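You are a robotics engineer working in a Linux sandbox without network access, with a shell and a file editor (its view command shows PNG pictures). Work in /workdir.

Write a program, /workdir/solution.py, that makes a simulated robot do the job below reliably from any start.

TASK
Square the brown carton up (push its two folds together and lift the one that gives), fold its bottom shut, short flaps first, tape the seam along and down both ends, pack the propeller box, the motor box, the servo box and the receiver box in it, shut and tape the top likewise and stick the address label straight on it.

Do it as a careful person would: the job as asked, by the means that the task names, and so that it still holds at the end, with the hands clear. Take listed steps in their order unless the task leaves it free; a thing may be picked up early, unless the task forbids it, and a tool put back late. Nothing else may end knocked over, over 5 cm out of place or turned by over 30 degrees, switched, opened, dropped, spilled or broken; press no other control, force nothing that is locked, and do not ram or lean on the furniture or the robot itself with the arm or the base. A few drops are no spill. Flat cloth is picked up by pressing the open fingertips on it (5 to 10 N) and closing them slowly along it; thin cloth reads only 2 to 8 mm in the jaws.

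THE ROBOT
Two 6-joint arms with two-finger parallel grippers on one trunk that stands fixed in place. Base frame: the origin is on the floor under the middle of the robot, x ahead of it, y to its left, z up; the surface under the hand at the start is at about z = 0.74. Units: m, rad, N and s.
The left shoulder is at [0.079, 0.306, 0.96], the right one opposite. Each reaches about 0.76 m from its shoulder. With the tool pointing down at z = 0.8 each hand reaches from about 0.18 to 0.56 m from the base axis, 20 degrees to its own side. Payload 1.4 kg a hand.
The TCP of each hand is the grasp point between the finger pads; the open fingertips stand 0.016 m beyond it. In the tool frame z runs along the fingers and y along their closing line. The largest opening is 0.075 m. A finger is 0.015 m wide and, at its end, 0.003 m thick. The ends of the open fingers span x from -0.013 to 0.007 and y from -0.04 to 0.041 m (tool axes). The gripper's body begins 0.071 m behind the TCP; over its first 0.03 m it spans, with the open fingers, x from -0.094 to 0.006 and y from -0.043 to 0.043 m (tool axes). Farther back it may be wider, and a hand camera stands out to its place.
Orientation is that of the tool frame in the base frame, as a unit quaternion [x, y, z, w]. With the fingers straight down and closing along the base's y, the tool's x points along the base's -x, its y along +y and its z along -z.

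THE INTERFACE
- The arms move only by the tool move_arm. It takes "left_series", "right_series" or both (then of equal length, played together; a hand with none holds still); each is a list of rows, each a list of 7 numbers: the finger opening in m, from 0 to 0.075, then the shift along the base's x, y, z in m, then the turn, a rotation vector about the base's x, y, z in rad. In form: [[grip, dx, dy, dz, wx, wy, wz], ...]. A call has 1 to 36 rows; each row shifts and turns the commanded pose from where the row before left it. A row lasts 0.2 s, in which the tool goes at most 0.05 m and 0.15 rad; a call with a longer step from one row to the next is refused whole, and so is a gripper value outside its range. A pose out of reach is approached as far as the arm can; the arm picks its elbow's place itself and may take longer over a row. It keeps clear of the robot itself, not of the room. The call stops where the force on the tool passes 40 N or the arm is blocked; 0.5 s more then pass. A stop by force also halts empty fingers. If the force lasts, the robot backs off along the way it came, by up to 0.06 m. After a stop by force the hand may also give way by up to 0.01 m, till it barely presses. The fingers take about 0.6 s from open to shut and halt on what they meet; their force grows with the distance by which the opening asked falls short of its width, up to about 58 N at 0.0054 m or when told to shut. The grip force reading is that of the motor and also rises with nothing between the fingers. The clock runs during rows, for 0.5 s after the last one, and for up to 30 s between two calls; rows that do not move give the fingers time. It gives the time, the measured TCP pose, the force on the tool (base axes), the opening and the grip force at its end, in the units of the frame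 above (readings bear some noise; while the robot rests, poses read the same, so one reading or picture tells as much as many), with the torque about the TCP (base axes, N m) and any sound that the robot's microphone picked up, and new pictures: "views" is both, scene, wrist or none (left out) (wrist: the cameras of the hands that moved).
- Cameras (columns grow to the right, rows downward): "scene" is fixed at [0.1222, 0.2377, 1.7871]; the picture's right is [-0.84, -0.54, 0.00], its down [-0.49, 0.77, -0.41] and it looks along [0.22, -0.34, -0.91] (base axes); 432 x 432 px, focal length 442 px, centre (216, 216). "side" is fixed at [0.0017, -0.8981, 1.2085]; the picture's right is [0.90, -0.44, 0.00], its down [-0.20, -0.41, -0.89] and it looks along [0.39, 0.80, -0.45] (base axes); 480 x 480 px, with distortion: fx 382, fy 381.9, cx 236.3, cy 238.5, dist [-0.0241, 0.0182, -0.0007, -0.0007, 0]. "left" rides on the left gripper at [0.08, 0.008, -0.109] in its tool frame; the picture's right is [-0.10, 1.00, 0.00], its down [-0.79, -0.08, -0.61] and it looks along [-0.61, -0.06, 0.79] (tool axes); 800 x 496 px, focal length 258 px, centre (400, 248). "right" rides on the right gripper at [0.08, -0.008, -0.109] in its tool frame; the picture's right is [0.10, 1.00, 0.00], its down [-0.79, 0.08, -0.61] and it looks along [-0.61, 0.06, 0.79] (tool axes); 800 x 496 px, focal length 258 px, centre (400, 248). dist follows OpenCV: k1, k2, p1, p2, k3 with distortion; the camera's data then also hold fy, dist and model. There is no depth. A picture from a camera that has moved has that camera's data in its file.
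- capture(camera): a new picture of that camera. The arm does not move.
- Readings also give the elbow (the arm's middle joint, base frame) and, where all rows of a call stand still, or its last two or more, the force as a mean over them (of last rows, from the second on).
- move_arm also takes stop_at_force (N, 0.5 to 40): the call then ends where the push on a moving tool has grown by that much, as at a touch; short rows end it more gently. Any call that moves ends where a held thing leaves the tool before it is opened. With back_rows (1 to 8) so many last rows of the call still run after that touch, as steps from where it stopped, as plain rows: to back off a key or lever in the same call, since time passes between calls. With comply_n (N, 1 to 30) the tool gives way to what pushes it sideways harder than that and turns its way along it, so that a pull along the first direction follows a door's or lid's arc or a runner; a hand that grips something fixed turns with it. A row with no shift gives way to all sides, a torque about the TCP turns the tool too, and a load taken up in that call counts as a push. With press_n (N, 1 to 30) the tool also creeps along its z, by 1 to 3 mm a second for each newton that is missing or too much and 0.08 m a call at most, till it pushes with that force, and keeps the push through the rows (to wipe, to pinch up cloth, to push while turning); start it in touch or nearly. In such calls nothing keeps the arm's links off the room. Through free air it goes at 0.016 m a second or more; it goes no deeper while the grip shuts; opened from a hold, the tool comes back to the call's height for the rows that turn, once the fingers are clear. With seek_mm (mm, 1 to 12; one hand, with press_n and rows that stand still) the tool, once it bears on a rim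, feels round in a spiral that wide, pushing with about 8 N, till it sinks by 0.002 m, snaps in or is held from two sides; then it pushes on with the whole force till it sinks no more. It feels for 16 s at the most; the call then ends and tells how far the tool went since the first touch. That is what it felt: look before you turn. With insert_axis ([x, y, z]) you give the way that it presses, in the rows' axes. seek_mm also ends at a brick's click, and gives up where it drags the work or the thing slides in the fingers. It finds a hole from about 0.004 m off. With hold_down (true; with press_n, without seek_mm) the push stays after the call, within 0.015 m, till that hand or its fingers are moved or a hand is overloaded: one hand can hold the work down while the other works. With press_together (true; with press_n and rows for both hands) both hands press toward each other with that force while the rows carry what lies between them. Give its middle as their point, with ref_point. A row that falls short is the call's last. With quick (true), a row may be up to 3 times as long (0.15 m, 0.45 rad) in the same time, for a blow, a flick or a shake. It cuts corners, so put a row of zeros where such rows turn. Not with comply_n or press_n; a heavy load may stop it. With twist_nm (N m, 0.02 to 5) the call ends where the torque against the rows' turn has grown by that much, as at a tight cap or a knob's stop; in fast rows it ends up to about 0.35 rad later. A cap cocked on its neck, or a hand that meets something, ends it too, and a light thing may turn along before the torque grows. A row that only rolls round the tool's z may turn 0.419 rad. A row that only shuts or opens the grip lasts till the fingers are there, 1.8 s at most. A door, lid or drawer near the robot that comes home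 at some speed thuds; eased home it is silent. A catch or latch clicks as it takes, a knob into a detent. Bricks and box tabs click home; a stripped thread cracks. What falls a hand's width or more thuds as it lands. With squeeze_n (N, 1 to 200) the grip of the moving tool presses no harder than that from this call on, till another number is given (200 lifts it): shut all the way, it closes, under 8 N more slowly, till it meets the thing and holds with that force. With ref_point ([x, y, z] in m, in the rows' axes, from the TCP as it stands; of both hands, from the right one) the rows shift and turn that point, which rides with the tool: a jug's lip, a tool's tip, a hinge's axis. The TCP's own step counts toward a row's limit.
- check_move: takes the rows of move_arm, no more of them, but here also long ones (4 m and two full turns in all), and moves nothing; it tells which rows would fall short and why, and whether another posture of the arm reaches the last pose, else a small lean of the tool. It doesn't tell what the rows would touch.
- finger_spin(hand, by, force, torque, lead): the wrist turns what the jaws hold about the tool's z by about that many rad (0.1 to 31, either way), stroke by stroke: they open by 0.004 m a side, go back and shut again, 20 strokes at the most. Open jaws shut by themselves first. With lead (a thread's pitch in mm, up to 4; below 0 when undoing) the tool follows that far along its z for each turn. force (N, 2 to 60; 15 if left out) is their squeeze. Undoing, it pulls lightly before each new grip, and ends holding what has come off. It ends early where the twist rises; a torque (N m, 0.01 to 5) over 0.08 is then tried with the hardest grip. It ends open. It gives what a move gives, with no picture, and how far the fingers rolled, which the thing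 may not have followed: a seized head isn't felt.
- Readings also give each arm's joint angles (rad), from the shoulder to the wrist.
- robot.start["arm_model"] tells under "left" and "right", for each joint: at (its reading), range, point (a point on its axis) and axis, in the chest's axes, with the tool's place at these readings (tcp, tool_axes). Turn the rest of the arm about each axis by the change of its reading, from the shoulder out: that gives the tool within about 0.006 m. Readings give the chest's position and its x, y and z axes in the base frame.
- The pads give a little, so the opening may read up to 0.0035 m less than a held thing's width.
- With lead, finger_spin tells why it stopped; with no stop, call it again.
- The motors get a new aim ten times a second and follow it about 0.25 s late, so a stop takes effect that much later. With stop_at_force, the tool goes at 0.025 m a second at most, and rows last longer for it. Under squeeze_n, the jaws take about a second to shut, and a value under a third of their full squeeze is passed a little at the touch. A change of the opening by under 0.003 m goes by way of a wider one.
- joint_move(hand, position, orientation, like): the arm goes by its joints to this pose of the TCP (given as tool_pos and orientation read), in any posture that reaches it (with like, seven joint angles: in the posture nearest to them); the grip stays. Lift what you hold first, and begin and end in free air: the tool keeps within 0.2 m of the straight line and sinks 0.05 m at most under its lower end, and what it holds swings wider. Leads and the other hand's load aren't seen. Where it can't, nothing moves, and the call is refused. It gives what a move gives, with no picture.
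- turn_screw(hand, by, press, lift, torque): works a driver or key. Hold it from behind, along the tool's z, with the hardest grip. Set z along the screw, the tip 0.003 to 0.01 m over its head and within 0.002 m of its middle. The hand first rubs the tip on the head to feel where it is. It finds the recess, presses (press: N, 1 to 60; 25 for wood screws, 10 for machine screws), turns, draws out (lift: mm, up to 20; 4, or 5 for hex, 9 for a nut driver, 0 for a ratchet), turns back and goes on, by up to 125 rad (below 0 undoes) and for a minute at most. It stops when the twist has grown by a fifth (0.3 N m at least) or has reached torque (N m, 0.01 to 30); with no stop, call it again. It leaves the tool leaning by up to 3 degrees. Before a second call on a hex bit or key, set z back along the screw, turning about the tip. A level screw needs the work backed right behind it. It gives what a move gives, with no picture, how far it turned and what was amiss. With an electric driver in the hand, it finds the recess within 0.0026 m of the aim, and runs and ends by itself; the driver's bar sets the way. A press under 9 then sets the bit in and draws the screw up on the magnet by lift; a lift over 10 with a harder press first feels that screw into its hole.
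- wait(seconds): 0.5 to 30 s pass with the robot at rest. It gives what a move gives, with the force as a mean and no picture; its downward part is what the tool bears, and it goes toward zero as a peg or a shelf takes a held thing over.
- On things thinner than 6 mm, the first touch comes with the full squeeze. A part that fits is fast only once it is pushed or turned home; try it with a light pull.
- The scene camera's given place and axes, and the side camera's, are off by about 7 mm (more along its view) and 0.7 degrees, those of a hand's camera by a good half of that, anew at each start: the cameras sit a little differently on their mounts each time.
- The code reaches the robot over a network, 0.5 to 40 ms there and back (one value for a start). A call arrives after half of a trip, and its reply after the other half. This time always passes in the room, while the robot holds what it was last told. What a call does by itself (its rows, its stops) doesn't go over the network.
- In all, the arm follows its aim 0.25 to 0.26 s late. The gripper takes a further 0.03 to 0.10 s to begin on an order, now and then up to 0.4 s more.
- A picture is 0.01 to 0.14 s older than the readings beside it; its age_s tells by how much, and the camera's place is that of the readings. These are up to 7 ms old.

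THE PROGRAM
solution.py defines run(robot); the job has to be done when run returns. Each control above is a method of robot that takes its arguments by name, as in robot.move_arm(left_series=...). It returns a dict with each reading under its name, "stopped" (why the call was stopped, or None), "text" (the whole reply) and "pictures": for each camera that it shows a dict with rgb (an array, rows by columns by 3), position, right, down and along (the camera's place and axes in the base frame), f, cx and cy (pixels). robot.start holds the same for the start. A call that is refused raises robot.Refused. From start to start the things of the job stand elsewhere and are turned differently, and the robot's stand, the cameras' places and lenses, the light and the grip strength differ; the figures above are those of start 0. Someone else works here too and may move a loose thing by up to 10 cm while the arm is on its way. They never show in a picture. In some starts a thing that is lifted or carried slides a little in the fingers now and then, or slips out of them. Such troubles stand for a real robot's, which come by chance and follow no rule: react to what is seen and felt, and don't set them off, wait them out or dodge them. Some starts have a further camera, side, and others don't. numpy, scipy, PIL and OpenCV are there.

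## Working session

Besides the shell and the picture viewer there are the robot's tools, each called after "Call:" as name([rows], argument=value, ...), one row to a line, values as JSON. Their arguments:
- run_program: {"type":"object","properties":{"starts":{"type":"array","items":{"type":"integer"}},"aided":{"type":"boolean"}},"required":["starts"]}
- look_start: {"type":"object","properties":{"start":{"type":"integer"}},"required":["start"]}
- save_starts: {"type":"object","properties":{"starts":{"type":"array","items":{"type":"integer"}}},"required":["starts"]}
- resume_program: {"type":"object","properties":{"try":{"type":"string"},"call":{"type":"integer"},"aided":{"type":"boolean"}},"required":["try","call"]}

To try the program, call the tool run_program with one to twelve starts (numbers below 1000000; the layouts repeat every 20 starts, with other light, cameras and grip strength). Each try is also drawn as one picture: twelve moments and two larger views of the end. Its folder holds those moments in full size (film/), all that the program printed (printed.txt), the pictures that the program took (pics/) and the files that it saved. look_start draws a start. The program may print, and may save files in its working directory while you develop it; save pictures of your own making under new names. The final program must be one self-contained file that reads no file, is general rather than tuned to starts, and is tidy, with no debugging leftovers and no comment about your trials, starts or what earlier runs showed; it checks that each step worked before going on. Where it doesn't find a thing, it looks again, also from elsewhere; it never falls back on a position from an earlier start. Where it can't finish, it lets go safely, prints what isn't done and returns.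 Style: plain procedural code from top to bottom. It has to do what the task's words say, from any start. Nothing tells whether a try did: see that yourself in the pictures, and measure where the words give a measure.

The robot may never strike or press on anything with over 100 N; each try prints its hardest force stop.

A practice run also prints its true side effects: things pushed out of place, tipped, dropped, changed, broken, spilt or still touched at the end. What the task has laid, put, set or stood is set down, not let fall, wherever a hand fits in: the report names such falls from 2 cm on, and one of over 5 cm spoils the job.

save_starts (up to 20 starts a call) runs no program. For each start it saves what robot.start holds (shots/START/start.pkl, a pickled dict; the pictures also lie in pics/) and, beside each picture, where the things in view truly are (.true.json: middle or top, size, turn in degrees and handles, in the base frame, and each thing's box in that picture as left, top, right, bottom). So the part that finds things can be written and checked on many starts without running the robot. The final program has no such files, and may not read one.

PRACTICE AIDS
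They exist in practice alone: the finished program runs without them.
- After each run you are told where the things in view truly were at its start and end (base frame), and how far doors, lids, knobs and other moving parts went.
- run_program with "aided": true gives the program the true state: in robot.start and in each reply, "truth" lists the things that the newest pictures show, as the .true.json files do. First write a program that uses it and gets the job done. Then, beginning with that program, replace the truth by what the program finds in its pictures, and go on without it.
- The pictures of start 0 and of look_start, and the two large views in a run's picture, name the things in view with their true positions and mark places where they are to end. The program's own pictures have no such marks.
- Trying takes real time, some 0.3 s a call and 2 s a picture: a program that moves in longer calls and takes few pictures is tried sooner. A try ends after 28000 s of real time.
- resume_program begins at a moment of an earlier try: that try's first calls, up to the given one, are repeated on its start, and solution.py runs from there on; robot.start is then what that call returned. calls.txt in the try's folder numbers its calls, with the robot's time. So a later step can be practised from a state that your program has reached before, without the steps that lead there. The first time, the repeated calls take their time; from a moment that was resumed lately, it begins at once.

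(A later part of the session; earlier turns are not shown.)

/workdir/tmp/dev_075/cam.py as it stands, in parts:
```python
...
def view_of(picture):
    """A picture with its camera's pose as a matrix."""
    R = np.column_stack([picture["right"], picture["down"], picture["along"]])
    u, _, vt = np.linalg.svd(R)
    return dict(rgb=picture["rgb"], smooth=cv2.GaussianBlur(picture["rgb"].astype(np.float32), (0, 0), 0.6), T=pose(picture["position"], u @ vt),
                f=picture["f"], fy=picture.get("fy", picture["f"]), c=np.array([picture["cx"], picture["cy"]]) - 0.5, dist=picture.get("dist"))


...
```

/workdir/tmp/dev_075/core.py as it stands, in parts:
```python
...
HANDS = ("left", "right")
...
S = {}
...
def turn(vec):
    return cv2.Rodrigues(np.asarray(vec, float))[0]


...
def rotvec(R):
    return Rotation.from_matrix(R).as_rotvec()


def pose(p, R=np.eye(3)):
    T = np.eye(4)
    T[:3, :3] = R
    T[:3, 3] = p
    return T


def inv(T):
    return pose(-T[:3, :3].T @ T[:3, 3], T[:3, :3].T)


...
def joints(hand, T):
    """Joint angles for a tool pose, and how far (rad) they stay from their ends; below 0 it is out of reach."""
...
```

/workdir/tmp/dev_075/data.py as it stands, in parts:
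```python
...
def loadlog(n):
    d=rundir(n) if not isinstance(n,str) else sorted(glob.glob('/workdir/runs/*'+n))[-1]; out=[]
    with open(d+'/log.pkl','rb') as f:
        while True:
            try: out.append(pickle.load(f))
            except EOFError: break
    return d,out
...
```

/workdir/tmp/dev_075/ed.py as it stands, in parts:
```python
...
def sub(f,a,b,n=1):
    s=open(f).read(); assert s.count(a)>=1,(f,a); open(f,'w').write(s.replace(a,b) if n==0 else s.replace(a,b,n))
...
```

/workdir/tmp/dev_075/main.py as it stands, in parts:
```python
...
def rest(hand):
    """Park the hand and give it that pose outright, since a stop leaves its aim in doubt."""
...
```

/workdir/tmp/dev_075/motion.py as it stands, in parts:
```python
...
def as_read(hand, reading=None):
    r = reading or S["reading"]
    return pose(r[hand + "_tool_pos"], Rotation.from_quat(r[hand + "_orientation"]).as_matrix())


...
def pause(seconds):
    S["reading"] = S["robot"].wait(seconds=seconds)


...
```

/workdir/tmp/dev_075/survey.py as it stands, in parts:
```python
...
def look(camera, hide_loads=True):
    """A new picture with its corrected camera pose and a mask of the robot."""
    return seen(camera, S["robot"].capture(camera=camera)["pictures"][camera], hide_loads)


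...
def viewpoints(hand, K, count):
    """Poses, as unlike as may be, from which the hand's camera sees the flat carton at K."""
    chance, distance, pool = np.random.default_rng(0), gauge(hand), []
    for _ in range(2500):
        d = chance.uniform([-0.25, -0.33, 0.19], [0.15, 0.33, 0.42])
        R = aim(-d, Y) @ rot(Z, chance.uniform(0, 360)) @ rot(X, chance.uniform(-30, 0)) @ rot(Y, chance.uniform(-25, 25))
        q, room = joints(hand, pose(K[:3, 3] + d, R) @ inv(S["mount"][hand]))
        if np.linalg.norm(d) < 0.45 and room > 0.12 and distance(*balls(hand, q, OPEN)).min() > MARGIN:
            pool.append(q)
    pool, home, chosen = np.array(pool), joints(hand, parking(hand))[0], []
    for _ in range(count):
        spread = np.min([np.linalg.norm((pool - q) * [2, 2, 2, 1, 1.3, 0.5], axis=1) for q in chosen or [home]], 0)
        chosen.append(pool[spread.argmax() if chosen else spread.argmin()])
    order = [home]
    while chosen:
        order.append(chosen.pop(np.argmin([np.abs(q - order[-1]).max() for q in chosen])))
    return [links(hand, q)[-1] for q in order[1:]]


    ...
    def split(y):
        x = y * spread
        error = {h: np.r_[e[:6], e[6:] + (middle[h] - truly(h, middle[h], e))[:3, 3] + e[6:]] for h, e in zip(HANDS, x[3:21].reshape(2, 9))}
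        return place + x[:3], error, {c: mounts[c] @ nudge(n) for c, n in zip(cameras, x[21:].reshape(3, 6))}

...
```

```bash
cd /workdir/dev; python3 - <<'E'
from data2 import *
np.set_printoptions(precision=1,suppress=True,linewidth=200)
for run,lo,hi in (('075_start114',26,61),('075_start114',77,94),('073_start98',1,38)):
    d,L=loadlog(run); S.update(L[0][4]); M=dict(S['mount']); print(run)
    for i,(k,name,kw,e,st) in enumerate(L):
        if 'left_tool_pos' in e and name!='capture': last=e; lk=kw; t0=[x[3]['t'] for x in L[:i] if 't' in x[3]][-1:] 
        if name=='capture' and lo<=k<=hi:
            (c,p),=e['pictures'].items()
            if c not in HANDS: continue
            T=view_of(dict(p,rgb=np.zeros((4,4,3),np.uint8)))['T']@inv(M[c]); A=as_read(c,last)
            n=len(lk[c+'_series'])
            print(k,c,'age',p.get('age_s'),'d',(T[:3,3]-A[:3,3])*1000,np.degrees(rotvec(A[:3,:3].T@T[:3,:3])),'rows',n,'expected %.1f took %.1f'%(n*0.2+0.5,last['t']-t0[0]), 'F',last[c+'_force'],last[c+'_moment'])
print(e.keys(),p.keys())
E
```

```text
075_start114
28 left age 0.13 d [-0.2 -0.2 -0.2] [-0.  -0.  -0.1] rows 12 expected 2.9 took 6.9 F [-3.9, 1.1, -1.1] [0.06, 0.03, -0.02]
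30 left age 0.101 d [-0.5 -0.3 -0.2] [-0.   0.  -0.1] rows 7 expected 1.9 took 2.7 F [-2.2, 0.1, 0.5] [0.08, -0.13, -0.04]
32 left age 0.121 d [ 0.1 -0.2 -0.2] [ 0.2 -0.1 -0.1] rows 8 expected 2.1 took 2.9 F [0.7, -0.9, -0.2] [0.07, 0.0, -0.03]
34 left age 0.131 d [ 0.3  0.1 -0.6] [-0.1 -0.1  0.1] rows 6 expected 1.7 took 2.7 F [-1.0, 4.5, 0.8] [-0.03, -0.02, 0.02]
36 left age 0.132 d [ 0.4 -1.1  0.8] [-0.  -0.1 -0. ] rows 21 expected 4.7 took 6.1 F [0.8, -3.4, -0.7] [0.04, -0.02, 0.04]
38 left age 0.13 d [ 0.  -1.4  0. ] [ 0.1 -0.2  0.2] rows 8 expected 2.1 took 3.3 F [-3.3, 3.2, -1.4] [-0.04, -0.05, 0.03]
40 left age 0.103 d [ 0.  -1.7  0.6] [-0.1 -0.1  0.1] rows 4 expected 1.3 took 2.6 F [-1.4, 2.5, -1.1] [-0.07, 0.04, -0.01]
42 left age 0.107 d [ 0.3 -1.6  1.1] [-0.1 -0.1  0. ] rows 7 expected 1.9 took 3.3 F [-0.4, 0.5, -1.6] [0.04, -0.04, 0.0]
45 right age 0.106 d [-0.1  0.1  0.5] [-0.1  0.1  0. ] rows 5 expected 1.5 took 4.8 F [-0.3, -0.2, 0.8] [-0.04, 0.02, 0.02]
47 right age 0.099 d [-0.2 -2.1 -0.3] [-0.1  0.   0. ] rows 16 expected 3.7 took 5.2 F [1.7, -0.3, 0.2] [0.03, 0.08, -0.02]
49 right age 0.117 d [ 0.4 -2.3  0.8] [-0.   0.1  0. ] rows 10 expected 2.5 took 4.0 F [-1.8, -2.1, 0.6] [0.02, 0.02, 0.02]
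51 right age 0.111 d [ 0.4 -2.6  0.4] [-0.  -0.   0.1] rows 6 expected 1.7 took 3.1 F [0.5, 0.5, 0.8] [-0.02, 0.05, 0.02]
54 right age 0.109 d [ 1.5 -0.9  1.3] [-0.   0.2  0.2] rows 7 expected 1.9 took 1.9 F [1.1, -0.1, 0.8] [-0.07, 0.02, 0.0]
56 right age 0.128 d [ 1.3 -1.2  1. ] [-0. -0.  0.] rows 7 expected 1.9 took 3.8 F [-0.6, 0.1, 1.6] [0.0, 0.03, 0.04]
58 right age 0.103 d [ 1.5 -0.1  0.1] [-0.   0.   0.1] rows 9 expected 2.3 took 4.2 F [-1.4, -1.7, -0.3] [0.02, 0.06, -0.03]
60 right age 0.107 d [ 1.6 -0.6  0.1] [-0.   0.1  0.1] rows 5 expected 1.5 took 3.4 F [-3.2, -1.6, -1.5] [-0.03, -0.03, 0.03]
075_start114
79 left age 0.125 d [ 0.1 -0.1 -0.1] [ 0.  0. -0.] rows 12 expected 2.9 took 6.6 F [-1.7, 1.3, 0.9] [0.08, -0.01, 0.0]
81 left age 0.129 d [-0.4 -0.2 -0.6] [ 0.1  0.  -0. ] rows 7 expected 1.9 took 2.8 F [1.8, -1.7, -2.0] [0.03, -0.04, -0.01]
83 left age 0.132 d [-0.3 -0.4 -0.4] [ 0.1 -0.1 -0.1] rows 8 expected 2.1 took 3.0 F [1.5, -1.6, -0.5] [0.01, 0.02, -0.05]
85 left age 0.119 d [-0.1  0.2 -0.3] [-0.1 -0.2  0.1] rows 6 expected 1.7 took 2.5 F [-1.4, 4.5, -0.4] [-0.08, 0.0, 0.05]
87 left age 0.106 d [ 0.3 -1.3  1.1] [ 0.1 -0.1  0. ] rows 21 expected 4.7 took 5.7 F [0.1, -2.9, -0.9] [0.05, -0.03, 0.02]
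89 left age 0.104 d [ 0.  -1.2  0.4] [ 0.2 -0.3  0.1] rows 8 expected 2.1 took 3.1 F [-1.5, 3.5, -1.2] [-0.05, -0.01, 0.0]
91 left age 0.107 d [-0.5 -1.2  0.3] [ 0.  -0.1  0.1] rows 4 expected 1.3 took 2.4 F [-0.9, 2.8, 1.2] [-0.08, 0.07, 0.01]
93 left age 0.107 d [ 0.5 -1.5  1.4] [-0.2 -0.1  0. ] rows 7 expected 1.9 took 3.2 F [1.0, -1.5, -0.8] [0.11, -0.02, 0.03]
073_start98
6 left age 0.038 d [-0.  -1.1  1. ] [ 0.2 -0.  -0.3] rows 8 expected 2.1 took 4.5 F [-2.3, 0.9, -0.1] [0.09, -0.01, -0.02]
8 left age 0.043 d [-0.7  0.1 -0.5] [-0.1  0.1 -0.7] rows 6 expected 1.7 took 2.3 F [-2.1, -0.2, -0.4] [0.06, -0.08, 0.02]
10 left age 0.048 d [ 0.6 -0.3  1.7] [ 0.3 -0.2 -0.2] rows 10 expected 2.5 took 3.1 F [0.0, -0.9, -0.7] [0.02, -0.01, 0.0]
12 left age 0.04 d [-0.5 -0.3  1.5] [0.  0.5 0. ] rows 6 expected 1.7 took 2.4 F [1.0, -1.6, 1.2] [0.06, -0.03, -0.01]
14 left age 0.035 d [0.1 0.5 1.7] [0.3 0.2 0.2] rows 4 expected 1.3 took 2.0 F [-0.1, 0.5, 2.6] [0.03, 0.01, 0.07]
16 left age 0.034 d [-0.3  1.3 -0.9] [0.1 0.3 0.2] rows 31 expected 6.7 took 8.1 F [0.0, -0.1, -2.0] [-0.04, 0.01, -0.03]
18 left age 0.022 d [-1.   0.3 -0.3] [-0.  -0.3  0.1] rows 5 expected 1.5 took 2.4 F [-1.3, 2.7, 1.3] [0.04, 0.06, 0.03]
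20 left age 0.031 d [-0.3  2.9  0.3] [0.3 0.4 0.1] rows 10 expected 2.5 took 3.5 F [-0.9, 4.2, -1.1] [-0.01, 0.03, -0.03]
23 right age 0.042 d [ 0.   0.4 -0.2] [-0.2  0.1  0. ] rows 5 expected 1.5 took 3.9 F [-0.4, 0.0, 1.3] [-0.09, -0.01, 0.05]
25 right age 0.033 d [-0.1  1.8  0.3] [ 0.2  0.1 -0.1] rows 20 expected 4.5 took 5.7 F [1.9, 1.0, 0.2] [0.01, 0.05, -0.04]
27 right age 0.048 d [-0.4  1.1 -0.2] [-0.   0.2  0.2] rows 6 expected 1.7 took 2.8 F [-1.4, -1.7, 1.0] [0.0, 0.04, -0.01]
29 right age 0.03 d [-0.2  1.9  0.2] [0.3 0.2 0.1] rows 10 expected 2.5 took 3.6 F [-0.3, 0.8, 1.4] [-0.01, 0.03, -0.03]
31 right age 0.023 d [-1.2  0.3 -0.3] [-0.   0.3  0.1] rows 31 expected 6.7 took 8.3 F [-2.7, 0.2, -1.2] [-0.02, -0.03, 0.0]
33 right age 0.044 d [-0.8  0.2 -0.4] [-0.2  0.3  0. ] rows 4 expected 1.3 took 2.5 F [-0.4, -0.9, 0.5] [0.02, -0.03, 0.05]
35 right age 0.037 d [-0.6 -0.7  0.1] [ 0. -0. -0.] rows 9 expected 2.3 took 3.7 F [-0.7, -2.1, -0.7] [0.04, -0.02, -0.01]
37 right age 0.041 d [-0.9  1.2 -0.1] [0.1 0.2 0.1] rows 19 expected 4.3 took 5.9 F [-0.7, -2.1, 0.1] [-0.03, 0.03, 0.02]
dict_keys(['stopped', 'text', 'taken', 'truth', 'pictures']) dict_keys(['position', 'right', 'down', 'along', 'f', 'cx', 'cy', 'age_s'])
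```

```bash
cd /workdir/dev; cat ed.py | head -20; python3 - <<'E'
from ed import *
sub('survey.py','''    """A new picture with its corrected camera pose and a mask of the robot."""
''','''    """A new picture with its corrected camera pose and a mask of the robot. Pictures lag the readings, so a hand first comes to rest."""
    if camera in HANDS:
        pause(0.5)
''')
E
echo "LAST=0" > ../tmp/x0.py; sed -n 1,40p build.py; grep -n "LAST" wrap.py
```

```text
import re
def sub(f,a,b,n=1):
    s=open(f).read(); assert s.count(a)>=1,(f,a); open(f,'w').write(s.replace(a,b) if n==0 else s.replace(a,b,n))
def cut(f,name,new=''):
    s=open(f).read(); m=re.search(r'^def %s\(.*?(?=^\S|\Z)'%name,s,flags=re.M|re.S); new=new.strip('\n')+'\n\n\n' if new else ''
    open(f,'w').write((s[:m.start()]+new+s[m.end():]).rstrip('\n')+'\n'); return m.group(0).rstrip('\n')+'\n\n\n'
"""build.py [final | dev [RUN CALL [extra.py]]]: join the library into /workdir/solution.py."""
import sys,re
D='/workdir/dev/'
PARTS=[('core','Geometry and the arms'),('cam','Cameras'),('body',None),('motion','Moving'),('plan','Finding a free way'),('fit','Fitting outlines to pictures'),
       ('survey','Calibrating on the flat carton'),('see','Finding the things'),('carry','Picking up and putting down'),('handle','Opening and turning the carton'),
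       ('flaps','Folding the flaps'),('tape','Taping'),('pack','Packing'),('label','The label'),('main','The job')]
def joined(debug):
    out=''
    for name,title in PARTS:
        s=open(D+name+'.py').read()
        s=re.sub(r'^from (%s) import \*\n'%'|'.join(p[0] for p in PARTS),'',s,flags=re.M).strip('\n')
        if not debug: s=re.sub(r'^ *DBG.*\n?','',s+'\n',flags=re.M).rstrip('\n')
        out+=('\n\n\n' if out else '')+(f'# {title}\n\n' if title and out else '')+s
    return out+'\n'
if __name__=='__main__':
    if sys.argv[1]=='final': s=joined(False)
    else:
        s=joined(True)+'\n\n'+open(D+'wrap.py').read()
        if len(sys.argv)>2: s+=f'\nRESUME=({sys.argv[2]!r},{int(sys.argv[3])})\n' if sys.argv[2]!='-' else ''
        if len(sys.argv)>4: s+='\n'+open(sys.argv[4]).read()
    compile(s,'solution','exec'); open('/workdir/solution.py','w').write(s); print(len(s.splitlines()),'lines')
4:RESUME=None; LAST=99; EXTRA=None
75:            if first<=k<=LAST:
```

```bash
cd /workdir/dev; python3 build.py dev - 0 ../tmp/x0.py
```

```text
2416 lines
```

Call:
run_program(starts=[114,98], aided=true)

```text
start 114: the program ran to its end; ended at 158 s after 95 calls; force stops 0; side effects: none; picture: runs/076_start114/film.png
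truly, at the start (base frame, m): brown carton middle [0.37, -0.203, 0.742], turned -95.0 degrees; propeller box middle [0.527, -0.315, 0.757], turned -105.0 degrees; brown carton inside top [0.326, -0.199, 0.828], turned -95.0 degrees; motor box middle [0.33, -0.006, 0.76], turned -89.0 degrees; servo box middle [0.29, 0.128, 0.758], turned 58.0 degrees; receiver box middle [0.44, 0.072, 0.753], turned -52.0 degrees; address label middle [0.594, -0.021, 0.815], turned -99.0 degrees; brown carton back wall middle [0.355, -0.373, 0.752], turned to 178.0 degrees (shut 90.0, open 0.0); brown carton back bottom flap middle [0.261, -0.364, 0.752], turned to 0.0 degrees (shut 90.0, open 0.0); brown carton right wall middle [0.351, -0.408, 0.745], turned to 2.0 degrees (shut 90.0, open 0.0); brown carton right bottom flap middle [0.262, -0.399, 0.745], turned to -0.0 degrees (shut 90.0, open 0.0); brown carton front bottom flap middle [0.277, -0.195, 0.742], turned to 0.0 degrees (shut 90.0, open 0.0); brown carton back top flap middle [0.448, -0.381, 0.752], turned to 0.0 degrees (shut 90.0, open 0.0); brown carton left wall middle [0.374, -0.168, 0.749], turned to 2.0 degrees (shut 90.0, open 0.0); brown carton left bottom flap middle [0.284, -0.16, 0.749], turned to 0.0 degrees (shut 90.0, open 0.0); brown carton front top flap middle [0.464, -0.212, 0.742], turned to 0.0 degrees (shut 90.0, open 0.0)
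truly, at the end (base frame, m): brown carton middle [0.37, -0.203, 0.742], turned -95.0 degrees; propeller box middle [0.527, -0.315, 0.757], turned -105.0 degrees; brown carton inside top [0.326, -0.199, 0.828], turned -95.0 degrees; motor box middle [0.33, -0.006, 0.76], turned -89.0 degrees; servo box middle [0.29, 0.128, 0.758], turned 58.0 degrees; receiver box middle [0.44, 0.072, 0.753], turned -52.0 degrees; address label middle [0.594, -0.021, 0.815], turned -99.0 degrees; red tape gun middle [0.343, -0.582, 0.769], turned -8.0 degrees; brown carton right bottom flap middle [0.262, -0.399, 0.745], turned to -0.0 degrees (shut 90.0, open 0.0); brown carton right wall middle [0.351, -0.408, 0.745], turned to 2.0 degrees (shut 90.0, open 0.0); brown carton back bottom flap middle [0.261, -0.364, 0.752], turned to 0.0 degrees (shut 90.0, open 0.0); brown carton back wall middle [0.355, -0.373, 0.752], turned to 178.0 degrees (shut 90.0, open 0.0); brown carton back top flap middle [0.448, -0.381, 0.752], turned to 0.0 degrees (shut 90.0, open 0.0); brown carton front bottom flap middle [0.277, -0.195, 0.742], turned to 0.0 degrees (shut 90.0, open 0.0); brown carton left bottom flap middle [0.284, -0.16, 0.749], turned to 0.0 degrees (shut 90.0, open 0.0); brown carton left wall middle [0.374, -0.168, 0.749], turned to 2.0 degrees (shut 90.0, open 0.0)
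truly, parts that move: brown carton back wall turns from 90 (shut) to 0 (open) degrees: 178 at the start, 178 to 178 on the way, 178 at the end; brown carton back bottom flap turns from 90 (shut) to 0 (open) degrees: 0 at the start, 0 to 0 on the way, 0 at the end; brown carton right wall turns from 90 (shut) to 0 (open) degrees: 2 at the start, 2 to 2 on the way, 2 at the end; brown carton right bottom flap turns from 90 (shut) to 0 (open) degrees: -0 at the start, -0 to -0 on the way, -0 at the end; brown carton front bottom flap turns from 90 (shut) to 0 (open) degrees: 0 at the start, 0 to 0 on the way, 0 at the end; brown carton back top flap turns from 90 (shut) to 0 (open) degrees: 0 at the start, 0 to 0 on the way, 0 at the end; brown carton left wall turns from 90 (shut) to 0 (open) degrees: 2 at the start, 2 to 2 on the way, 2 at the end; brown carton left bottom flap turns from 90 (shut) to 0 (open) degrees: 0 at the start, 0 to 0 on the way, 0 at the end
call 16 trouble: stopped in row 6 (left hand): the arm was blocked; the commanded pose is now the measured  @ travel<survey<look_round
end: call 95 t 154.0 wall 146 mid 0.362 -0.288 0.007 yaw -95 tilt 0 LW=2

start 98: the program ran to its end; ended at 161 s after 94 calls; force stops 0; side effects: none; picture: runs/076_start98/film.png
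truly, at the start (base frame, m): brown carton middle [0.31, -0.116, 0.742], turned -85.0 degrees; propeller box middle [0.51, -0.138, 0.757], turned -84.0 degrees; brown carton inside top [0.265, -0.12, 0.828], turned -85.0 degrees; motor box middle [0.274, 0.072, 0.76], turned 132.0 degrees; servo box middle [0.419, 0.217, 0.758], turned -99.0 degrees; receiver box middle [0.382, 0.086, 0.753], turned -18.0 degrees; address label middle [0.535, 0.111, 0.815], turned -130.0 degrees; brown carton back wall middle [0.325, -0.286, 0.752], turned to 178.0 degrees (shut 90.0, open 0.0); brown carton back top flap middle [0.418, -0.277, 0.752], turned to 0.0 degrees (shut 90.0, open 0.0); brown carton back bottom flap middle [0.231, -0.294, 0.752], turned to 0.0 degrees (shut 90.0, open 0.0); brown carton left wall middle [0.306, -0.081, 0.749], turned to 2.0 degrees (shut 90.0, open 0.0); brown carton left top flap middle [0.396, -0.073, 0.749], turned to 0.0 degrees (shut 90.0, open 0.0); brown carton front top flap middle [0.403, -0.108, 0.742], turned to 0.0 degrees (shut 90.0, open 0.0); brown carton front bottom flap middle [0.216, -0.125, 0.742], turned to 0.0 degrees (shut 90.0, open 0.0); brown carton left bottom flap middle [0.217, -0.089, 0.749], turned to 0.0 degrees (shut 90.0, open 0.0); label feeder middle [0.554, 0.094, 0.777], turned -130.0 degrees
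truly, at the end (base frame, m): brown carton middle [0.31, -0.116, 0.742], turned -85.0 degrees; propeller box middle [0.51, -0.138, 0.757], turned -84.0 degrees; brown carton inside top [0.265, -0.12, 0.828], turned -85.0 degrees; motor box middle [0.274, 0.072, 0.76], turned 132.0 degrees; servo box middle [0.419, 0.217, 0.758], turned -99.0 degrees; receiver box middle [0.382, 0.086, 0.753], turned -18.0 degrees; address label middle [0.535, 0.111, 0.815], turned -130.0 degrees; red tape gun middle [0.337, -0.476, 0.769], turned 3.0 degrees; brown carton right bottom flap middle [0.238, -0.329, 0.745], turned to -0.0 degrees (shut 90.0, open 0.0); brown carton right wall middle [0.328, -0.321, 0.745], turned to 2.0 degrees (shut 90.0, open 0.0); brown carton back bottom flap middle [0.231, -0.294, 0.752], turned to 0.0 degrees (shut 90.0, open 0.0); brown carton back wall middle [0.325, -0.286, 0.752], turned to 178.0 degrees (shut 90.0, open 0.0); brown carton back top flap middle [0.418, -0.277, 0.752], turned to 0.0 degrees (shut 90.0, open 0.0); washing basket middle [0.394, -0.852, 0.775], turned 167.0 degrees; brown carton front bottom flap middle [0.216, -0.125, 0.742], turned to 0.0 degrees (shut 90.0, open 0.0)
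truly, parts that move: brown carton back wall turns from 90 (shut) to 0 (open) degrees: 178 at the start, 178 to 178 on the way, 178 at the end; brown carton back top flap turns from 90 (shut) to 0 (open) degrees: 0 at the start, 0 to 0 on the way, 0 at the end; brown carton back bottom flap turns from 90 (shut) to 0 (open) degrees: 0 at the start, 0 to 0 on the way, 0 at the end; brown carton left wall turns from 90 (shut) to 0 (open) degrees: 2 at the start, 2 to 2 on the way, 2 at the end; brown carton left top flap turns from 90 (shut) to 0 (open) degrees: 0 at the start, 0 to 0 on the way, 0 at the end; brown carton front top flap turns from 90 (shut) to 0 (open) degrees: 0 at the start, 0 to 0 on the way, 0 at the end; brown carton front bottom flap turns from 90 (shut) to 0 (open) degrees: 0 at the start, 0 to 0 on the way, 0 at the end; brown carton left bottom flap turns from 90 (shut) to 0 (open) degrees: 0 at the start, 0 to 0 on the way, 0 at the end
call 13 trouble: stopped in row 11 (left hand): the arm was blocked; the commanded pose is now the measured @ travel<survey<look_round
end: call 94 t 157.0 wall 148 mid 0.318 -0.201 0.007 yaw -85 tilt 0 LW=2
```

```bash
cd /workdir/dev; for r in 076_start114 076_start98 073_start98; do ./G $r | grep -E "survey \[|STOP" | head -4 | cut -c1-200; done; grep -l "was blocked" ../runs/07[345]*/printed.txt; grep -h "STOP" ../runs/07[2345]*/log.txt | cut -c1-150 | head -30; python3 - <<'E'
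from data2 import *
np.set_printoptions(precision=2,suppress=True,linewidth=200)
for run,call in (('076_start114',14),('076_start98',11)):
    d,L=loadlog(run)
    for i,(k,name,kw,e,st) in enumerate(L):
        if 'blocked' in str(e.get('stopped')):
            prev=L[i-1][4]['sent']['left'] ; print(run,k,len(kw['left_series']),e['t']-[x[3]['t'] for x in L[:i] if 't' in x[3]][-1],e['text'][-300:])
            T=prev
            for row in kw['left_series']:
                T=pose(T[:3,3]+row[1:4],turn(row[4:])@T[:3,:3]); print('  ',joints('left',T)[0])
            print('at',joints('left',as_read('left',e))[0])
E
```

```text
#14 t=22 travel<survey L e=-2,2,-2 a=1 F=-1,2,-0 g=75.0  STOP row 6 (left hand): the arm was blocked
#17 t=24 withdraw<back_off L e=-2,4,-7 a=1 F=-1,2,-1 g=75.0  STOP row 1 (left hand): the arm was blocked
78  > survey [ 0.359 -0.281 -0.097] [ 0.151 13.161  8.06   0.821  1.76   1.333  1.291  2.787  1.179  1.401  1.215  0.76   1.254  1.201  1.236  1.607  1.721] 0.0001
#11 t=20 travel<survey L e=-3,0,-3 a=2 F=-0,1,0 g=74.9  STOP row 11 (left hand): the arm was blocked
77  > survey [ 0.315 -0.194  0.084] [ 0.219  0.559  0.761  0.408  0.408 11.716  0.897  0.524  0.642  2.424  1.148  1.111  1.876  0.991  1.034  1.33   2.018] 0.0003
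39  > survey [ 0.315 -0.194  0.086] [ 0.2    0.566 10.32  33.647  0.426  0.581  0.602  1.016  0.924  2.388  1.052  1.129  2.047  1.08   0.864  1.165  2.056] 0.0001
../runs/075_start114/printed.txt
#746 t=1327 peel<stick_label L e=4,1,8 a=3 F=-1,1,-0 g=0.2  STOP row 1 (left hand): passed its limit at 40 N (the readings are from after the stop)
#626 t=1120 travel<tape_on R e=-92,-137,-47 a=71 F=-0,-1,0 g=0.0  STOP row 25 (right hand): the held thing left the tool
#11 t=20 travel<survey L e=-3,1,-4 a=1 F=-2,2,0 g=75.0  STOP row 6 (left hand): the arm was blocked
076_start114 14 6 2.6999999999999993 0.0931, -0.3309, 1.2232]
left joints allow a turn about the tool's z of: [4.014, -0.175]
chest position: [0.0, 0.0001, 0.9599]
chest axes: [[1.0, 0.0, 0.0], [0.0, 1.0, 0.0], [0.0, 0.0, 1.0]]
stops so far: 1
stopped in row 6 (left hand): the arm was blocked; the commanded pose is now the measured one
   [-0.83  1.01  0.79  1.18 -0.61 -1.83]
   [-0.87  0.84  1.06  0.97 -0.53 -1.82]
   [-0.9   0.68  1.31  0.78 -0.45 -1.82]
   [-0.93  0.52  1.54  0.59 -0.37 -1.81]
   [-0.96  0.37  1.77  0.4  -0.29 -1.81]
   [-0.99  0.23  1.99  0.21 -0.22 -1.8 ]
at [-0.99  0.23  1.99  0.22 -0.23 -1.81]
076_start114 17 1 1.3000000000000007 0.0931, -0.3309, 1.2232]
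left joints allow a turn about the tool's z of: [4.014, -0.175]
chest position: [0.0, 0.0001, 0.9599]
chest axes: [[1.0, 0.0, 0.0], [0.0, 1.0, 0.0], [0.0, 0.0, 1.0]]
stops so far: 2
stopped in row 1 (left hand): the arm was blocked; the commanded pose is now the measured one
   [-0.99  0.23  1.99  0.22 -0.23 -1.81]
at [-0.99  0.23  2.    0.24 -0.23 -1.81]
076_start98 11 11 4.300000000000001 43, -0.3264, 1.2219]
left joints allow a turn about the tool's z of: [3.316, -0.175]
chest position: [0.0001, 0.0001, 0.9601]
chest axes: [[1.0, 0.0, 0.0], [0.0, 1.0, 0.0], [0.0, 0.0, 1.0]]
stops so far: 1
stopped in row 11 (left hand): the arm was blocked; the commanded pose is now the measured one
   [-0.67  1.21  0.51  1.32 -0.66 -1.45]
   [-0.72  1.14  0.62  1.25 -0.55 -1.48]
   [-0.76  1.07  0.72  1.18 -0.44 -1.51]
   [-0.81  1.01  0.81  1.13 -0.33 -1.54]
   [-0.88  0.92  0.97  1.01 -0.2  -1.58]
   [-0.95  0.84  1.11  0.9  -0.06 -1.62]
   [-1.01  0.76  1.24  0.8   0.07 -1.66]
   [-1.08  0.68  1.38  0.69  0.2  -1.7 ]
   [-1.15  0.61  1.51  0.59  0.33 -1.74]
   [-1.21  0.53  1.64  0.48  0.46 -1.78]
   [-1.28  0.45  1.77  0.38  0.6  -1.82]
at [-1.28  0.46  1.77  0.38  0.57 -1.81]
```

```bash
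cd /workdir/dev; cat > t_elb.py <<'E'
from data import *
import sys,re,collections
out=collections.defaultdict(list)
for d in sorted(glob.glob('/workdir/runs/07[345]_*')):
    _,L=loadlog(d.split('/')[-1]); names={int(m[1]):m[2] for m in re.finditer(r'^#(\d+) t=\d+ (\S+)',open(d+'/log.txt').read(),re.M)}
    for k,name,kw,e,st in L:
        for h in HANDS:
            if name=='move_arm' and h+'_series' in kw and h+'_joint angles' in e:
                q=e[h+'_joint angles'][3]
                if q<0.6: out[h[0]+' '+names.get(k,'?')].append((round(q,2),d.split('start')[1]))
for n,v in out.items(): print(n,len(v),sorted(v)[:7])
E
python3 t_elb.py
```

```text
r travel<hover 7 [(0.3, '117'), (0.41, '110'), (0.42, '97'), (0.47, '90'), (0.55, '111'), (0.57, '131'), (0.58, '102')]
r settle<hover 19 [(0.3, '117'), (0.35, '110'), (0.41, '97'), (0.44, '90'), (0.46, '97'), (0.5, '90'), (0.51, '90')]
r take<fetch 24 [(0.36, '110'), (0.36, '117'), (0.37, '110'), (0.37, '117'), (0.39, '110'), (0.41, '97'), (0.41, '97')]
r settle<take 27 [(0.29, '117'), (0.33, '117'), (0.35, '117'), (0.36, '110'), (0.38, '110'), (0.38, '110'), (0.38, '110')]
l travel<survey 6 [(0.28, '114'), (0.34, '114'), (0.35, '114'), (0.36, '114'), (0.36, '114'), (0.37, '98')]
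l travel<hover 1 [(0.59, '112')]
l settle<hover 3 [(0.56, '112'), (0.57, '112'), (0.59, '112')]
r take<move 1 [(0.52, '131')]
```

```bash
cd /workdir/dev; python3 - <<'E'
from ed import *
sub('survey.py','''    """A new picture with its corrected camera pose and a mask of the robot. Pictures lag the readings, so a hand first comes to rest."""
    if camera in HANDS:
        pause(0.5)
''','''    """A new picture with its corrected camera pose and a mask of the robot."""
''')
sub('survey.py','np.random.default_rng(0), gauge','np.random.default_rng(int(S["reading"]["t"])), gauge')
sub('survey.py','room > 0.12 and','room > 0.12 and q[2] > 1 and')
E
cat carry.py
```

```text
from see import *

WORK_GRIP = (0, -10, 0)
GUN_BALLS = np.array([*[[*(ROLL + rot(Z, a) @ (0.028 * X)), 0.031] for a in range(0, 360, 60)], [*ROLLER, 0.029], [0.1, -0.03, 0, 0.029],
                      [0.07, -0.03, 0, 0.029], [-0.005, -0.025, -0.015, 0.022], [-0.005, 0.003, -0.015, 0.022],
                      *[[h, HANDLE, 0, 0.018] for h in (-0.138, -0.105, -0.072, -0.04)]])


def hold_pose(name, size, flip, lean, tilt):
    """The tool's pose on a box or the gun that lies at the origin."""
    if name == "gun":
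        point = [-0.075 if flip else -0.052, HANDLE, GUN_HEIGHT - 0.003 - 0.0012 * min(0, lean + 10) * bool(flip)]
    else:
        point = [0, 0, max(size[2] - 0.008, 0.024 + 0.0004 * abs(tilt))]
    return pose(point, rot(Z, flip) @ rot(X, tilt) @ rot(Y, lean) @ aim(-Z, X))


def opening_for(name, size):
    return OPEN if name == "gun" else min(OPEN, size[1] + 0.026)


def beam_and(more):
    """The stand's beam and some room before it, which the robot keeps for itself."""
    return block(np.eye(4), BEAM[0], BEAM[-1] + more * X)


def holds(hand, name, T, size, flips=None, leans=(0, 8, -8), tilts=(0, 6, -6), room=0.06, also=()):
    """The holds (flip, lean, tilt) by which the hand gets at the thing at T, the best first."""
    distance, found = gauge(hand, ("table", name, *HANDS), [*also, beam_and(0.012)]), []
    beneath = clearance(S["world"]["table"] + thing_blocks(name, T, size))
    for flip in flips or range(0, 360, 90 if size and size[0] == size[1] else 180):
        for lean in leans:
            for tilt in tilts:
                low = T @ hold_pose(name, size, flip, lean, tilt)
                (q, below), (_, above) = joints(hand, low), joints(hand, shifted(low, 0.05 * Z))
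                clear = distance(*balls(hand, q, opening_for(name, size))).min() if min(below, above) > room else -1
                if clear > -0.001 and beneath(apply(low, hand_body(hand, opening_for(name, size)))).min() > 0.002:
                    found.append((abs(lean) / 2 + abs(tilt) - 500 * min(clear, 0.025) - 20 * min(below, 0.3), flip, lean, tilt))
                    break
    return [hold[1:] for hold in sorted(found)]


def ready_holds(name, T, size, later=False):
    """The holds by which the right hand can take a thing to work with it: now, or later, with the carton open on its work spot."""
    carton = block(frame(*S["places"]["work"]), (-0.095, -0.13, 0), (0.095, 0.13, 0.19))
    return holds("right", name, T, size, *[[v] for v in WORK_GRIP] * (name == "gun"), room=0.14 if later else 0.06, also=[carton, beam_and(0.02)] * later)


def footprint(name, size):
    """Points on the outline of a thing that lies at the origin."""
    rims = [c[[0, 2, 6, 4]] for c in corners_of(thing_blocks(name, np.eye(4), size))]
    return np.vstack([np.linspace(rim, np.roll(rim, 1, 0), 4)[1:].reshape(-1, 3) for rim in rims]) + 0.02 * Z


def zones_for(name):
    """The room that a thing has to leave free: that kept for the carton and the hands and, unless it is the gun, for taking and working the gun."""
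    for_gun = [block(frame(*S["places"]["work"]), (-0.04, -0.2, 0), (0.04, 0.17, 0.1)),
               block(S["things"]["gun"][0], (-0.09, HANDLE - 0.052, 0), (-0.04, HANDLE + 0.052, 0.1))]
    return S["zones"] + for_gun * (name != "gun")


def inside_table(points):
    return -(points[..., :2] @ S["edges"][:, :2].T + S["edges"][:, 2]).max((-2, -1))


def free_spots(name, size):
    """Poses on the table where a thing is clear of everything and of the room kept for the carton, the handiest first."""
    distance, rim, found = clearance(world_without("table", name) + zones_for(name)), footprint(name, size), []
    spots = np.array([[x, y, TABLE] for x in np.arange(0.2, 0.62, 0.02) for y in np.arange(-0.7, -0.25 if name == "gun" else 0.45, 0.02)])
    spots = spots[np.linalg.norm(spots[:, :2] - BASE["right"][:2], axis=1) < 0.62]
    for yaw in np.radians(range(-20, 91, 10) if name == "gun" else range(0, 180, 30)):
        points = spots[:, None] + rim @ turn(yaw * Z).T
        inside = inside_table(points)
        keep = (inside > (-0.02 if name == "gun" else 0.01)) & (clear_of_stand(points) > 0.02)
        clear = distance(points[keep].reshape(-1, 3)).reshape(-1, len(rim)).min(1)
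        far = np.maximum(np.linalg.norm(spots[keep, :2] - BASE["right"][:2], axis=1), 0.44)
        cost = far / 3 - np.minimum(clear, 0.05) - np.minimum(inside[keep], 0.03) + 0.02 * np.linalg.norm(spots[keep] - S["things"][name][0][:3, 3], axis=1)
        found += [(c, x, y, yaw) for c, (x, y, _), room in zip(cost, spots[keep], clear) if room > 0.015]
    return [frame(*spot[1:]) for spot in sorted(found)]


def holding(hand):
    """The name of what the hand holds. Notes it as lost if the jaws have shut on nothing."""
    if hand in S["held"] and gap(hand) < 0.012:
        name = S["held"].pop(hand)[0]
        S["things"][name] = frame(*measured(hand)[:2, 3], 0), S["things"][name][1]
        S["load"][hand] = NO_LOAD
    return S["held"].get(hand, [None])[0]


def where(name):
    """A thing's pose on the table and its size; it is looked for first if it was lost."""
    if name not in S["world"]:
        find([name], S["things"][name][0][:2, 3])
    return S["things"][name]


def take(hand, name, hold):
    """Pick a thing up by this hold. Tells whether it still lay there when the hand came."""
    T, size = S["things"][name]
    grip = hold_pose(name, size, *hold)
    above = shifted(T @ grip, 0.05 * Z)
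    S["missed"].add((hand, name, hold[0]))
    lead = hover(hand, above, opening_for(name, size))
    if not spot(name, [look(hand)], place_of(T), 0.04):
        del S["world"][name]
    off, turned = apart(T, S["things"][name][0])
    if name not in S["world"] or off > 0.015 or turned > 0.2 or S["things"][name][1] != size:
        S["missed"].clear()
        return False
    low = S["things"][name][0] @ grip
    go(hand, shifted(low, lead + 0.035 * Z), speed=0.08)
    lead = settle({hand: shifted(low, 0.035 * Z)})[hand]
    go(hand, shifted(low, lead), speed=0.08)
    lead = settle({hand: low})[hand]
    go(hand, aimed(hand), grip=0, squeeze_n=200 if name == "gun" else 20)
    DBG[0]("shut", name, gap(hand))
    if abs(gap(hand) - (size[1] if size else 0.023)) > 0.007:
        go(hand, aimed(hand), aimed(hand), aimed(hand), grip=opening_for(name, size))
        raise Trouble(f"the jaws have missed the {name}")
    S["missed"].clear()
    del S["world"][name]
    if name == "gun":
        load = GUN_BALLS + (0, 0, GUN_HEIGHT, 0)
    else:
        load = np.array([[x * (size[0] - size[1]), 0, size[2] / 2, 0.6 * size[1]] for x in np.linspace(-0.5, 0.5, 4)])
    grip = hold_pose(name, size, *hold[:2], 0)
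    S["held"][hand], S["load"][hand] = (name, hold, grip), np.c_[apply(inv(grip), load[:, :3]), load[:, 3]]
    out = (0.02 - clear_of_stand(apply(S["things"][name][0], footprint(name, size))).clip(max=0.02)) * X
    go(hand, *[shifted(low, lead + d) for d in (0.005 * Z, out + 0.005 * Z, out + 0.05 * Z)], speed=0.08)
    require(holding(hand), f"the {name} has slipped out")
    return True


def lower(hand, low, lead):
    """Lower what the hand holds till the tool is at low or it rests. Gives the hand's lead."""
    for height in (0.026, 0.017, 0.008, 0.004, 0):
        require(holding(hand), f"the {hand} hand has lost its load")
        go(hand, shifted(low, lead + height * Z), speed=0.06)
        if force(hand)[2] > (10 if height > 0.01 else 5):
            break
        if height == 0.008:
            lead = settle({hand: shifted(low, height * Z)})[hand]
    if force(hand)[2] > 10:
        go(hand, shifted(aimed(hand), 0.003 * Z))
    return lead


def release(hand):
    name = S["held"].pop(hand)[0]
    S["load"][hand] = NO_LOAD
    go(hand, aimed(hand), aimed(hand), aimed(hand), grip=min(OPEN, gap(hand) + (0.03 if name == "gun" else 0.013)))


def put(hand, T, hold=None):
    """Set what the hand holds down on the table at T."""
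    name, taken, _ = S["held"][hand]
    size = S["things"][name][1]
    low = T @ hold_pose(name, size, *(hold or taken))
    above = shifted(low, 0.05 * Z)
    lower(hand, low, hover(hand, above))
    note(name, T, size)
    release(hand)
    go(hand, shifted(above, 0.02 * Z), speed=0.1)


def put_away(hand):
    """Set what the hand holds down where it lay, or on a free spot if it cannot go there."""
    name, hold, _ = S["held"][hand]
    (T, size), distance = S["things"][name], clearance(world_without("table"))
    rim = apply(T, footprint(name, size))
    goals = [T] * bool(min(distance(rim).min(), clear_of_stand(rim)) > 0.015) + free_spots(name, size)
    for room in (0.1, 0.03):
        for goal in goals:
            if holds(hand, name, goal, size, *[[v] for v in hold], room=room):
                return put(hand, goal)
    raise Trouble(f"there is no place to put the {name}")


def untried(hand, name, options):
    """Those of these holds that have not just failed."""
    return [hold for hold in options if (hand, name, hold[0]) not in S["missed"]]


def ways_to_take(name, T, size):
    """The hands and holds by which a thing at T can be moved."""
    leans, tilts = (0, 10, -10, 15, -15, 20, -20), (0, 6, -6) if name == "gun" else (0, 8, -8, 16, -16, 24, -24)
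    return [(hand, hold) for hand in HANDS for hold in untried(hand, name, holds(hand, name, T, size, None, leans, tilts))[:4]]


def pressing_pose(name, point, shift):
    """A hand and its pose with the fingertips on this point of a thing, from where it can go through this shift."""
    for lean in (0, 15, 30, 45):
        for roll in (0, 90, -90):
            for hand in HANDS:
                out, distance = point - BASE[hand], gauge(hand, ("table", name))
                T = tip(point, axes(np.degrees(np.arctan2(out[1], out[0])), lean, roll))
                postures = [joints(hand, shifted(T, d)) for d in (0.04 * Z, 0 * Z, shift / 2, shift)]
                if all(room > 0.08 and distance(*balls(hand, q, 0)).min() > 0.005 for q, room in postures):
                    return hand, T


def plan_slide(name):
    """A hand, its pose on top of a thing, and a short clear shift after which the thing can be taken."""
    T, size = S["things"][name]
    rim, distance = apply(T, footprint(name, size)), clearance(world_without("table", name))
    clear = lambda shift: distance(np.vstack(np.linspace(rim, rim + shift, 5)[1:])).min()
    shifts = [rot(Z, azimuth) @ (length * X) for length in (0.06, 0.11, 0.16, 0.21) for azimuth in range(0, 360, 15)]
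    for shift in sorted(shifts, key=lambda shift: np.linalg.norm(shift) - 3 * min(clear(shift), 0.05)):
        if clear(shift) >= min(0.015, clear(0 * X)) and inside_table(rim + shift) > min(0, inside_table(rim)):
            if all(ways_to_take(name, shifted(T, part * shift), size) for part in (0.7, 1)):
                point = apply(T, size[2] * Z) if size else apply(T, ROLL + 0.054 * Z) - 0.024 * unit(shift)
                found = pressing_pose(name, point, shift)
                if found:
                    return *found, shift
    raise Trouble(f"no hand gets at the {name}")


def slide(name):
    """Press on a thing that no hand can take, and slide it to where one can."""
    S["missed"].clear()
    hand, start, shift = plan_slide(name)
    DBG[0]("slide", name, hand, start[:3, 3], start[:3, 2], shift)
    lead = hover(hand, shifted(start, 0.04 * Z), 0)
    for height in np.arange(0.009, -0.02, -0.003):
        go(hand, shifted(start, lead + height * Z), speed=0.05)
        if force(hand)[2] > 10:
            break
    note(name, shifted(S["things"][name][0], shift), S["things"][name][1])
    go(hand, shifted(aimed(hand), shift), speed=0.05)
    go(hand, shifted(start, lead + shift + 0.05 * Z), speed=0.08)
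    check_place(hand, name)


def check_place(hand, name):
    """Look where a thing has got to, and park the hand."""
    seen_there = spot(name, [look(hand)], place_of(S["things"][name][0]), 0.06)
    park(hand)
    if not seen_there:
        del S["world"][name]


def plan_move(name, for_work):
    """A hand, its hold on a thing, a free spot and the hold there. The right hand can take it up there for work, if may or must be."""
    T, size = S["things"][name]
    takes, spots = ways_to_take(name, T, size), free_spots(name, size)
    for handy, most in ((True, 8), (True, 24), (for_work, 24)):
        for goal in spots:
            if not handy or ready_holds(name, goal, size, True):
                for hand, hold in takes:
                    puts = abs(hold[2]) <= most and holds(hand, name, goal, size, hold[:1] * (name == "gun"), hold[1:2], (0,) if name == "gun" else (0, 8, -8))
                    if puts:
                        return hand, hold, goal, puts[0]
    raise Trouble(f"there is no place to put the {name}")


def move(name, for_work):
    """Take a thing to a free spot."""
    for _ in range(5):
        if ways_to_take(name, *where(name)):
            hand, hold, goal, there = plan_move(name, for_work)
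            DBG[0]("move", name, hand, hold, place_of(goal), there)
            if take(hand, name, hold):
                put(hand, goal, there)
                return check_place(hand, name)
        else:
            slide(name)
    raise Trouble(f"the {name} is never where it was")


def fetch(name):
    """Get a thing into the right hand, ready for work, by way of a handier spot if need be."""
    for _ in range(6):
        if holding("right") == name:
            return
        options = untried("right", name, ready_holds(name, *where(name)))
        if options:
            take("right", name, options[0])
        else:
            move(name, True)
    raise Trouble(f"the {name} cannot be picked up")
```

```bash
cd /workdir/dev; ./G 075_start118 | cut -c1-190 | head -60
```

```text
1== MARK 0 find the things: call 1 t=1 wall 2 cpu 1
39  > survey [ 0.314 -0.196  0.085] [0.409 2.972 2.005 2.62  3.723 1.529 2.194 1.624 1.929 0.761 1.4   1.827 2.021 2.398 4.899 1.072 1.634] 0.0004
39  > leaflet [ 0.282 -0.058 -0.307] -12.7015 0.6307
43  > spot gun [ 0.336 -0.475  0.047] 1.05 0.91 [0.001 0.001 0.005] | err [-1.  1.] -0 z 0.029 age 0
47  > spot propeller box [ 0.511 -0.133 -1.483] 1.10 0.88 [0.001 0.002 0.008] | err [1. 5.] -1 z 0.017 age 0
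51  > spot motor box [ 0.273  0.072 -0.843] 1.08 0.85 [0.001 0.001 0.027] | err [-1. -0.] -0 z 0.020 age 0
51  > spot servo box [0.423 0.219 1.386] 1.03 0.91 [0.001 0.001 0.015] | err [4. 2.] -2 z 0.018 age 0
51  > spot receiver box [ 0.383  0.087 -0.327] 0.92 0.96 [0.001 0.001 0.029] | err [1. 1.] -1 z 0.013 age 0
51  > spot label [ 0.533  0.113 -0.725] 0.93 0.85 [0.001 0.001 0.013] | err [-2.  2.] -2 z 0.075 age 0
52== MARK 1 square the carton up: call 52 t=124 wall 290 cpu 49
52  > move gun right (180, 0, 0) [ 0.22  -0.56  -0.175] (180, 0, 0)
57  > spot gun [ 0.33  -0.477  0.046] 0.70 0.65 [0.002 0.002 0.005] | err [-7. -1.] -0 z 0.029 age 0
61  > shut gun 0.022
76  > spot gun [ 0.219 -0.558 -0.177] 0.55 0.55 [0.002 0.002 0.005] | err [-9.  3.] -0 z 0.029 age 0
77  > move propeller box right (0, 0, 0) [ 0.42 -0.54 -0.  ] (180, 0, 0)
80  > spot propeller box [ 0.507 -0.135 -1.468] 0.68 0.97 [0.002 0.002 0.005] | err [-3.  3.] -0 z 0.017 age 0
87  > shut propeller box 0.0349
100  > spot propeller box [ 0.421 -0.541  0.008] 0.65 0.99 [0.002 0.002 0.005] | err [-6. -1.] -1 z 0.017 age 0
101  > move motor box right (180, 0, 0) [ 0.26 -0.56 -0.  ] (90, 0, 0)
104  > spot motor box [ 0.272  0.076 -0.843] 0.74 0.98 [0.002 0.002 0.008] | err [-2.  4.] -0 z 0.020 age 0
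112  > shut motor box 0.0513
119  > spot motor box [ 0.278 -0.558 -0.163] 0.48 0.27 [0.002 0.002 0.021] | err [  8. -16.] -9 z 0.078 age 0
119  > spot motor box [ 0.251 -0.565  0.019] 0.47 0.51 [0.002 0.002 0.016] | err [-19. -23.] 1 z 0.078 age 0
120  > pitch [0, 0]
130  > table [-0.002  0.001]
145  > carton 0.357 -0.196 yaw 2.7 sh 87 up [-2 -1  1  0] lo [-1  0  1  0] L share 0.97 | TRUE mid 0.359 -0.199 0.007 yaw -87 tilt 0 LW=2
149  > spot gun [ 0.224 -0.558 -0.168] 1.04 0.71 [0.001 0.002 0.005] | err [-3.  3.] 0 z 0.029 age 0
153  > spot motor box [ 0.235 -0.515 -0.262] 0.39 0.00 [0.02 0.02 0.3 ] | err [-35.  27.] -15 z 0.078 age 0
153  > spot motor box [ 0.23  -0.51  -0.262] 0.39 0.00 [0.02 0.02 0.3 ] | err [-40.  32.] -15 z 0.078 age 0
157  > spot motor box [ 0.235 -0.515  0.   ] 0.39 0.00 [0.02 0.02 0.3 ] | err [-35.  27.] 0 z 0.078 age 0
157  > spot motor box [ 0.23  -0.51  -0.262] 0.37 0.00 [0.02 0.02 0.3 ] | err [-40.  32.] -15 z 0.078 age 0
161  > spot motor box [ 0.23  -0.515 -0.262] 0.34 0.00 [0.02 0.02 0.3 ] | err [-40.  27.] -15 z 0.078 age 0
161  > spot motor box [ 0.1   -0.555  0.   ] 0.31 0.00 [0.02 0.02 0.3 ] | err [-170.  -13.] 0 z 0.078 age 0
165  > spot motor box [ 0.235 -0.515 -0.262] 0.40 0.00 [0.02 0.02 0.3 ] | err [-35.  27.] -15 z 0.078 age 0
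165  > spot motor box [ 0.36  -0.6   -1.571] 0.38 0.00 [0.02 0.02 0.3 ] | err [ 90. -58.] 0 z 0.078 age 0
169  > spot motor box [ 0.14  -0.185  0.   ] 0.19 0.00 [0.02 0.02 0.3 ] | err [-130.  357.] 0 z 0.078 age 0
169  > spot motor box [ 0.145 -0.235 -1.571] 0.19 0.00 [0.02 0.02 0.3 ] | err [-125.  307.] 0 z 0.078 age 0
173  > spot motor box [ 0.23  -0.515 -0.262] 0.41 0.00 [0.02 0.02 0.3 ] | err [-40.  27.] -15 z 0.078 age 0
173  > spot motor box [ 0.36  -0.6   -1.571] 0.35 0.00 [0.02 0.02 0.3 ] | err [ 90. -58.] 0 z 0.078 age 0
173Trouble: the motor box is not found
173  > TROUBLE the motor box is not found @ find<where<make_room<square_up<attempt
175  > show trouble mid 0.359 -0.199 0.007 yaw -87 tilt 0 
192  > carton 0.358 -0.196 yaw 3.0 sh 87 up [-3 -1  1 -1] lo [-1 -1  1  0] L share 0.98 | TRUE mid 0.359 -0.199 0.007 yaw -87 tilt 0 LW=2
196  > spot motor box [ 0.235 -0.515 -0.262] 0.39 0.00 [0.02 0.02 0.3 ] | err [-35.  27.] -15 z 0.078 age 0
196  > spot motor box [ 0.235 -0.51  -0.262] 0.40 0.00 [0.02 0.02 0.3 ] | err [-35.  32.] -15 z 0.078 age 0
200  > spot motor box [ 0.235 -0.515  0.   ] 0.38 0.00 [0.02 0.02 0.3 ] | err [-35.  27.] 0 z 0.078 age 0
200  > spot motor box [ 0.23  -0.51  -0.262] 0.38 0.00 [0.02 0.02 0.3 ] | err [-40.  32.] -15 z 0.078 age 0
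204  > spot motor box [ 0.23  -0.515 -0.262] 0.34 0.00 [0.02 0.02 0.3 ] | err [-40.  27.] -15 z 0.078 age 0
204  > spot motor box [ 0.23  -0.51  -0.262] 0.32 0.00 [0.02 0.02 0.3 ] | err [-40.  32.] -15 z 0.078 age 0
208  > spot motor box [ 0.235 -0.515 -0.262] 0.40 0.00 [0.02 0.02 0.3 ] | err [-35.  27.] -15 z 0.078 age 0
208  > spot motor box [ 0.36  -0.6   -1.571] 0.40 0.00 [0.02 0.02 0.3 ] | err [ 90. -58.] 0 z 0.078 age 0
212  > spot motor box [ 0.14  -0.185  0.   ] 0.18 0.00 [0.02 0.02 0.3 ] | err [-130.  357.] 0 z 0.078 age 0
212  > spot motor box [ 0.145 -0.23  -1.571] 0.19 0.00 [0.02 0.02 0.3 ] | err [-125.  312.] 0 z 0.078 age 0
216  > spot motor box [ 0.23  -0.515 -0.262] 0.41 0.00 [0.02 0.02 0.3 ] | err [-40.  27.] -15 z 0.078 age 0
216  > spot motor box [ 0.36  -0.605  1.309] 0.36 0.00 [0.02 0.02 0.3 ] | err [ 90. -63.] -15 z 0.078 age 0
216Trouble: the motor box is not found
216  > TROUBLE the motor box is not found @ find<where<make_room<square_up<attempt
218  > show trouble mid 0.359 -0.199 0.007 yaw -87 tilt 0 
235  > carton 0.358 -0.196 yaw 3.0 sh 87 up [-2 -1  1 -1] lo [-1 -1  1  0] L share 0.97 | TRUE mid 0.359 -0.199 0.007 yaw -87 tilt 0 LW=2
239  > spot motor box [ 0.235 -0.515 -0.262] 0.39 0.00 [0.02 0.02 0.3 ] | err [-35.  27.] -15 z 0.078 age 0
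```

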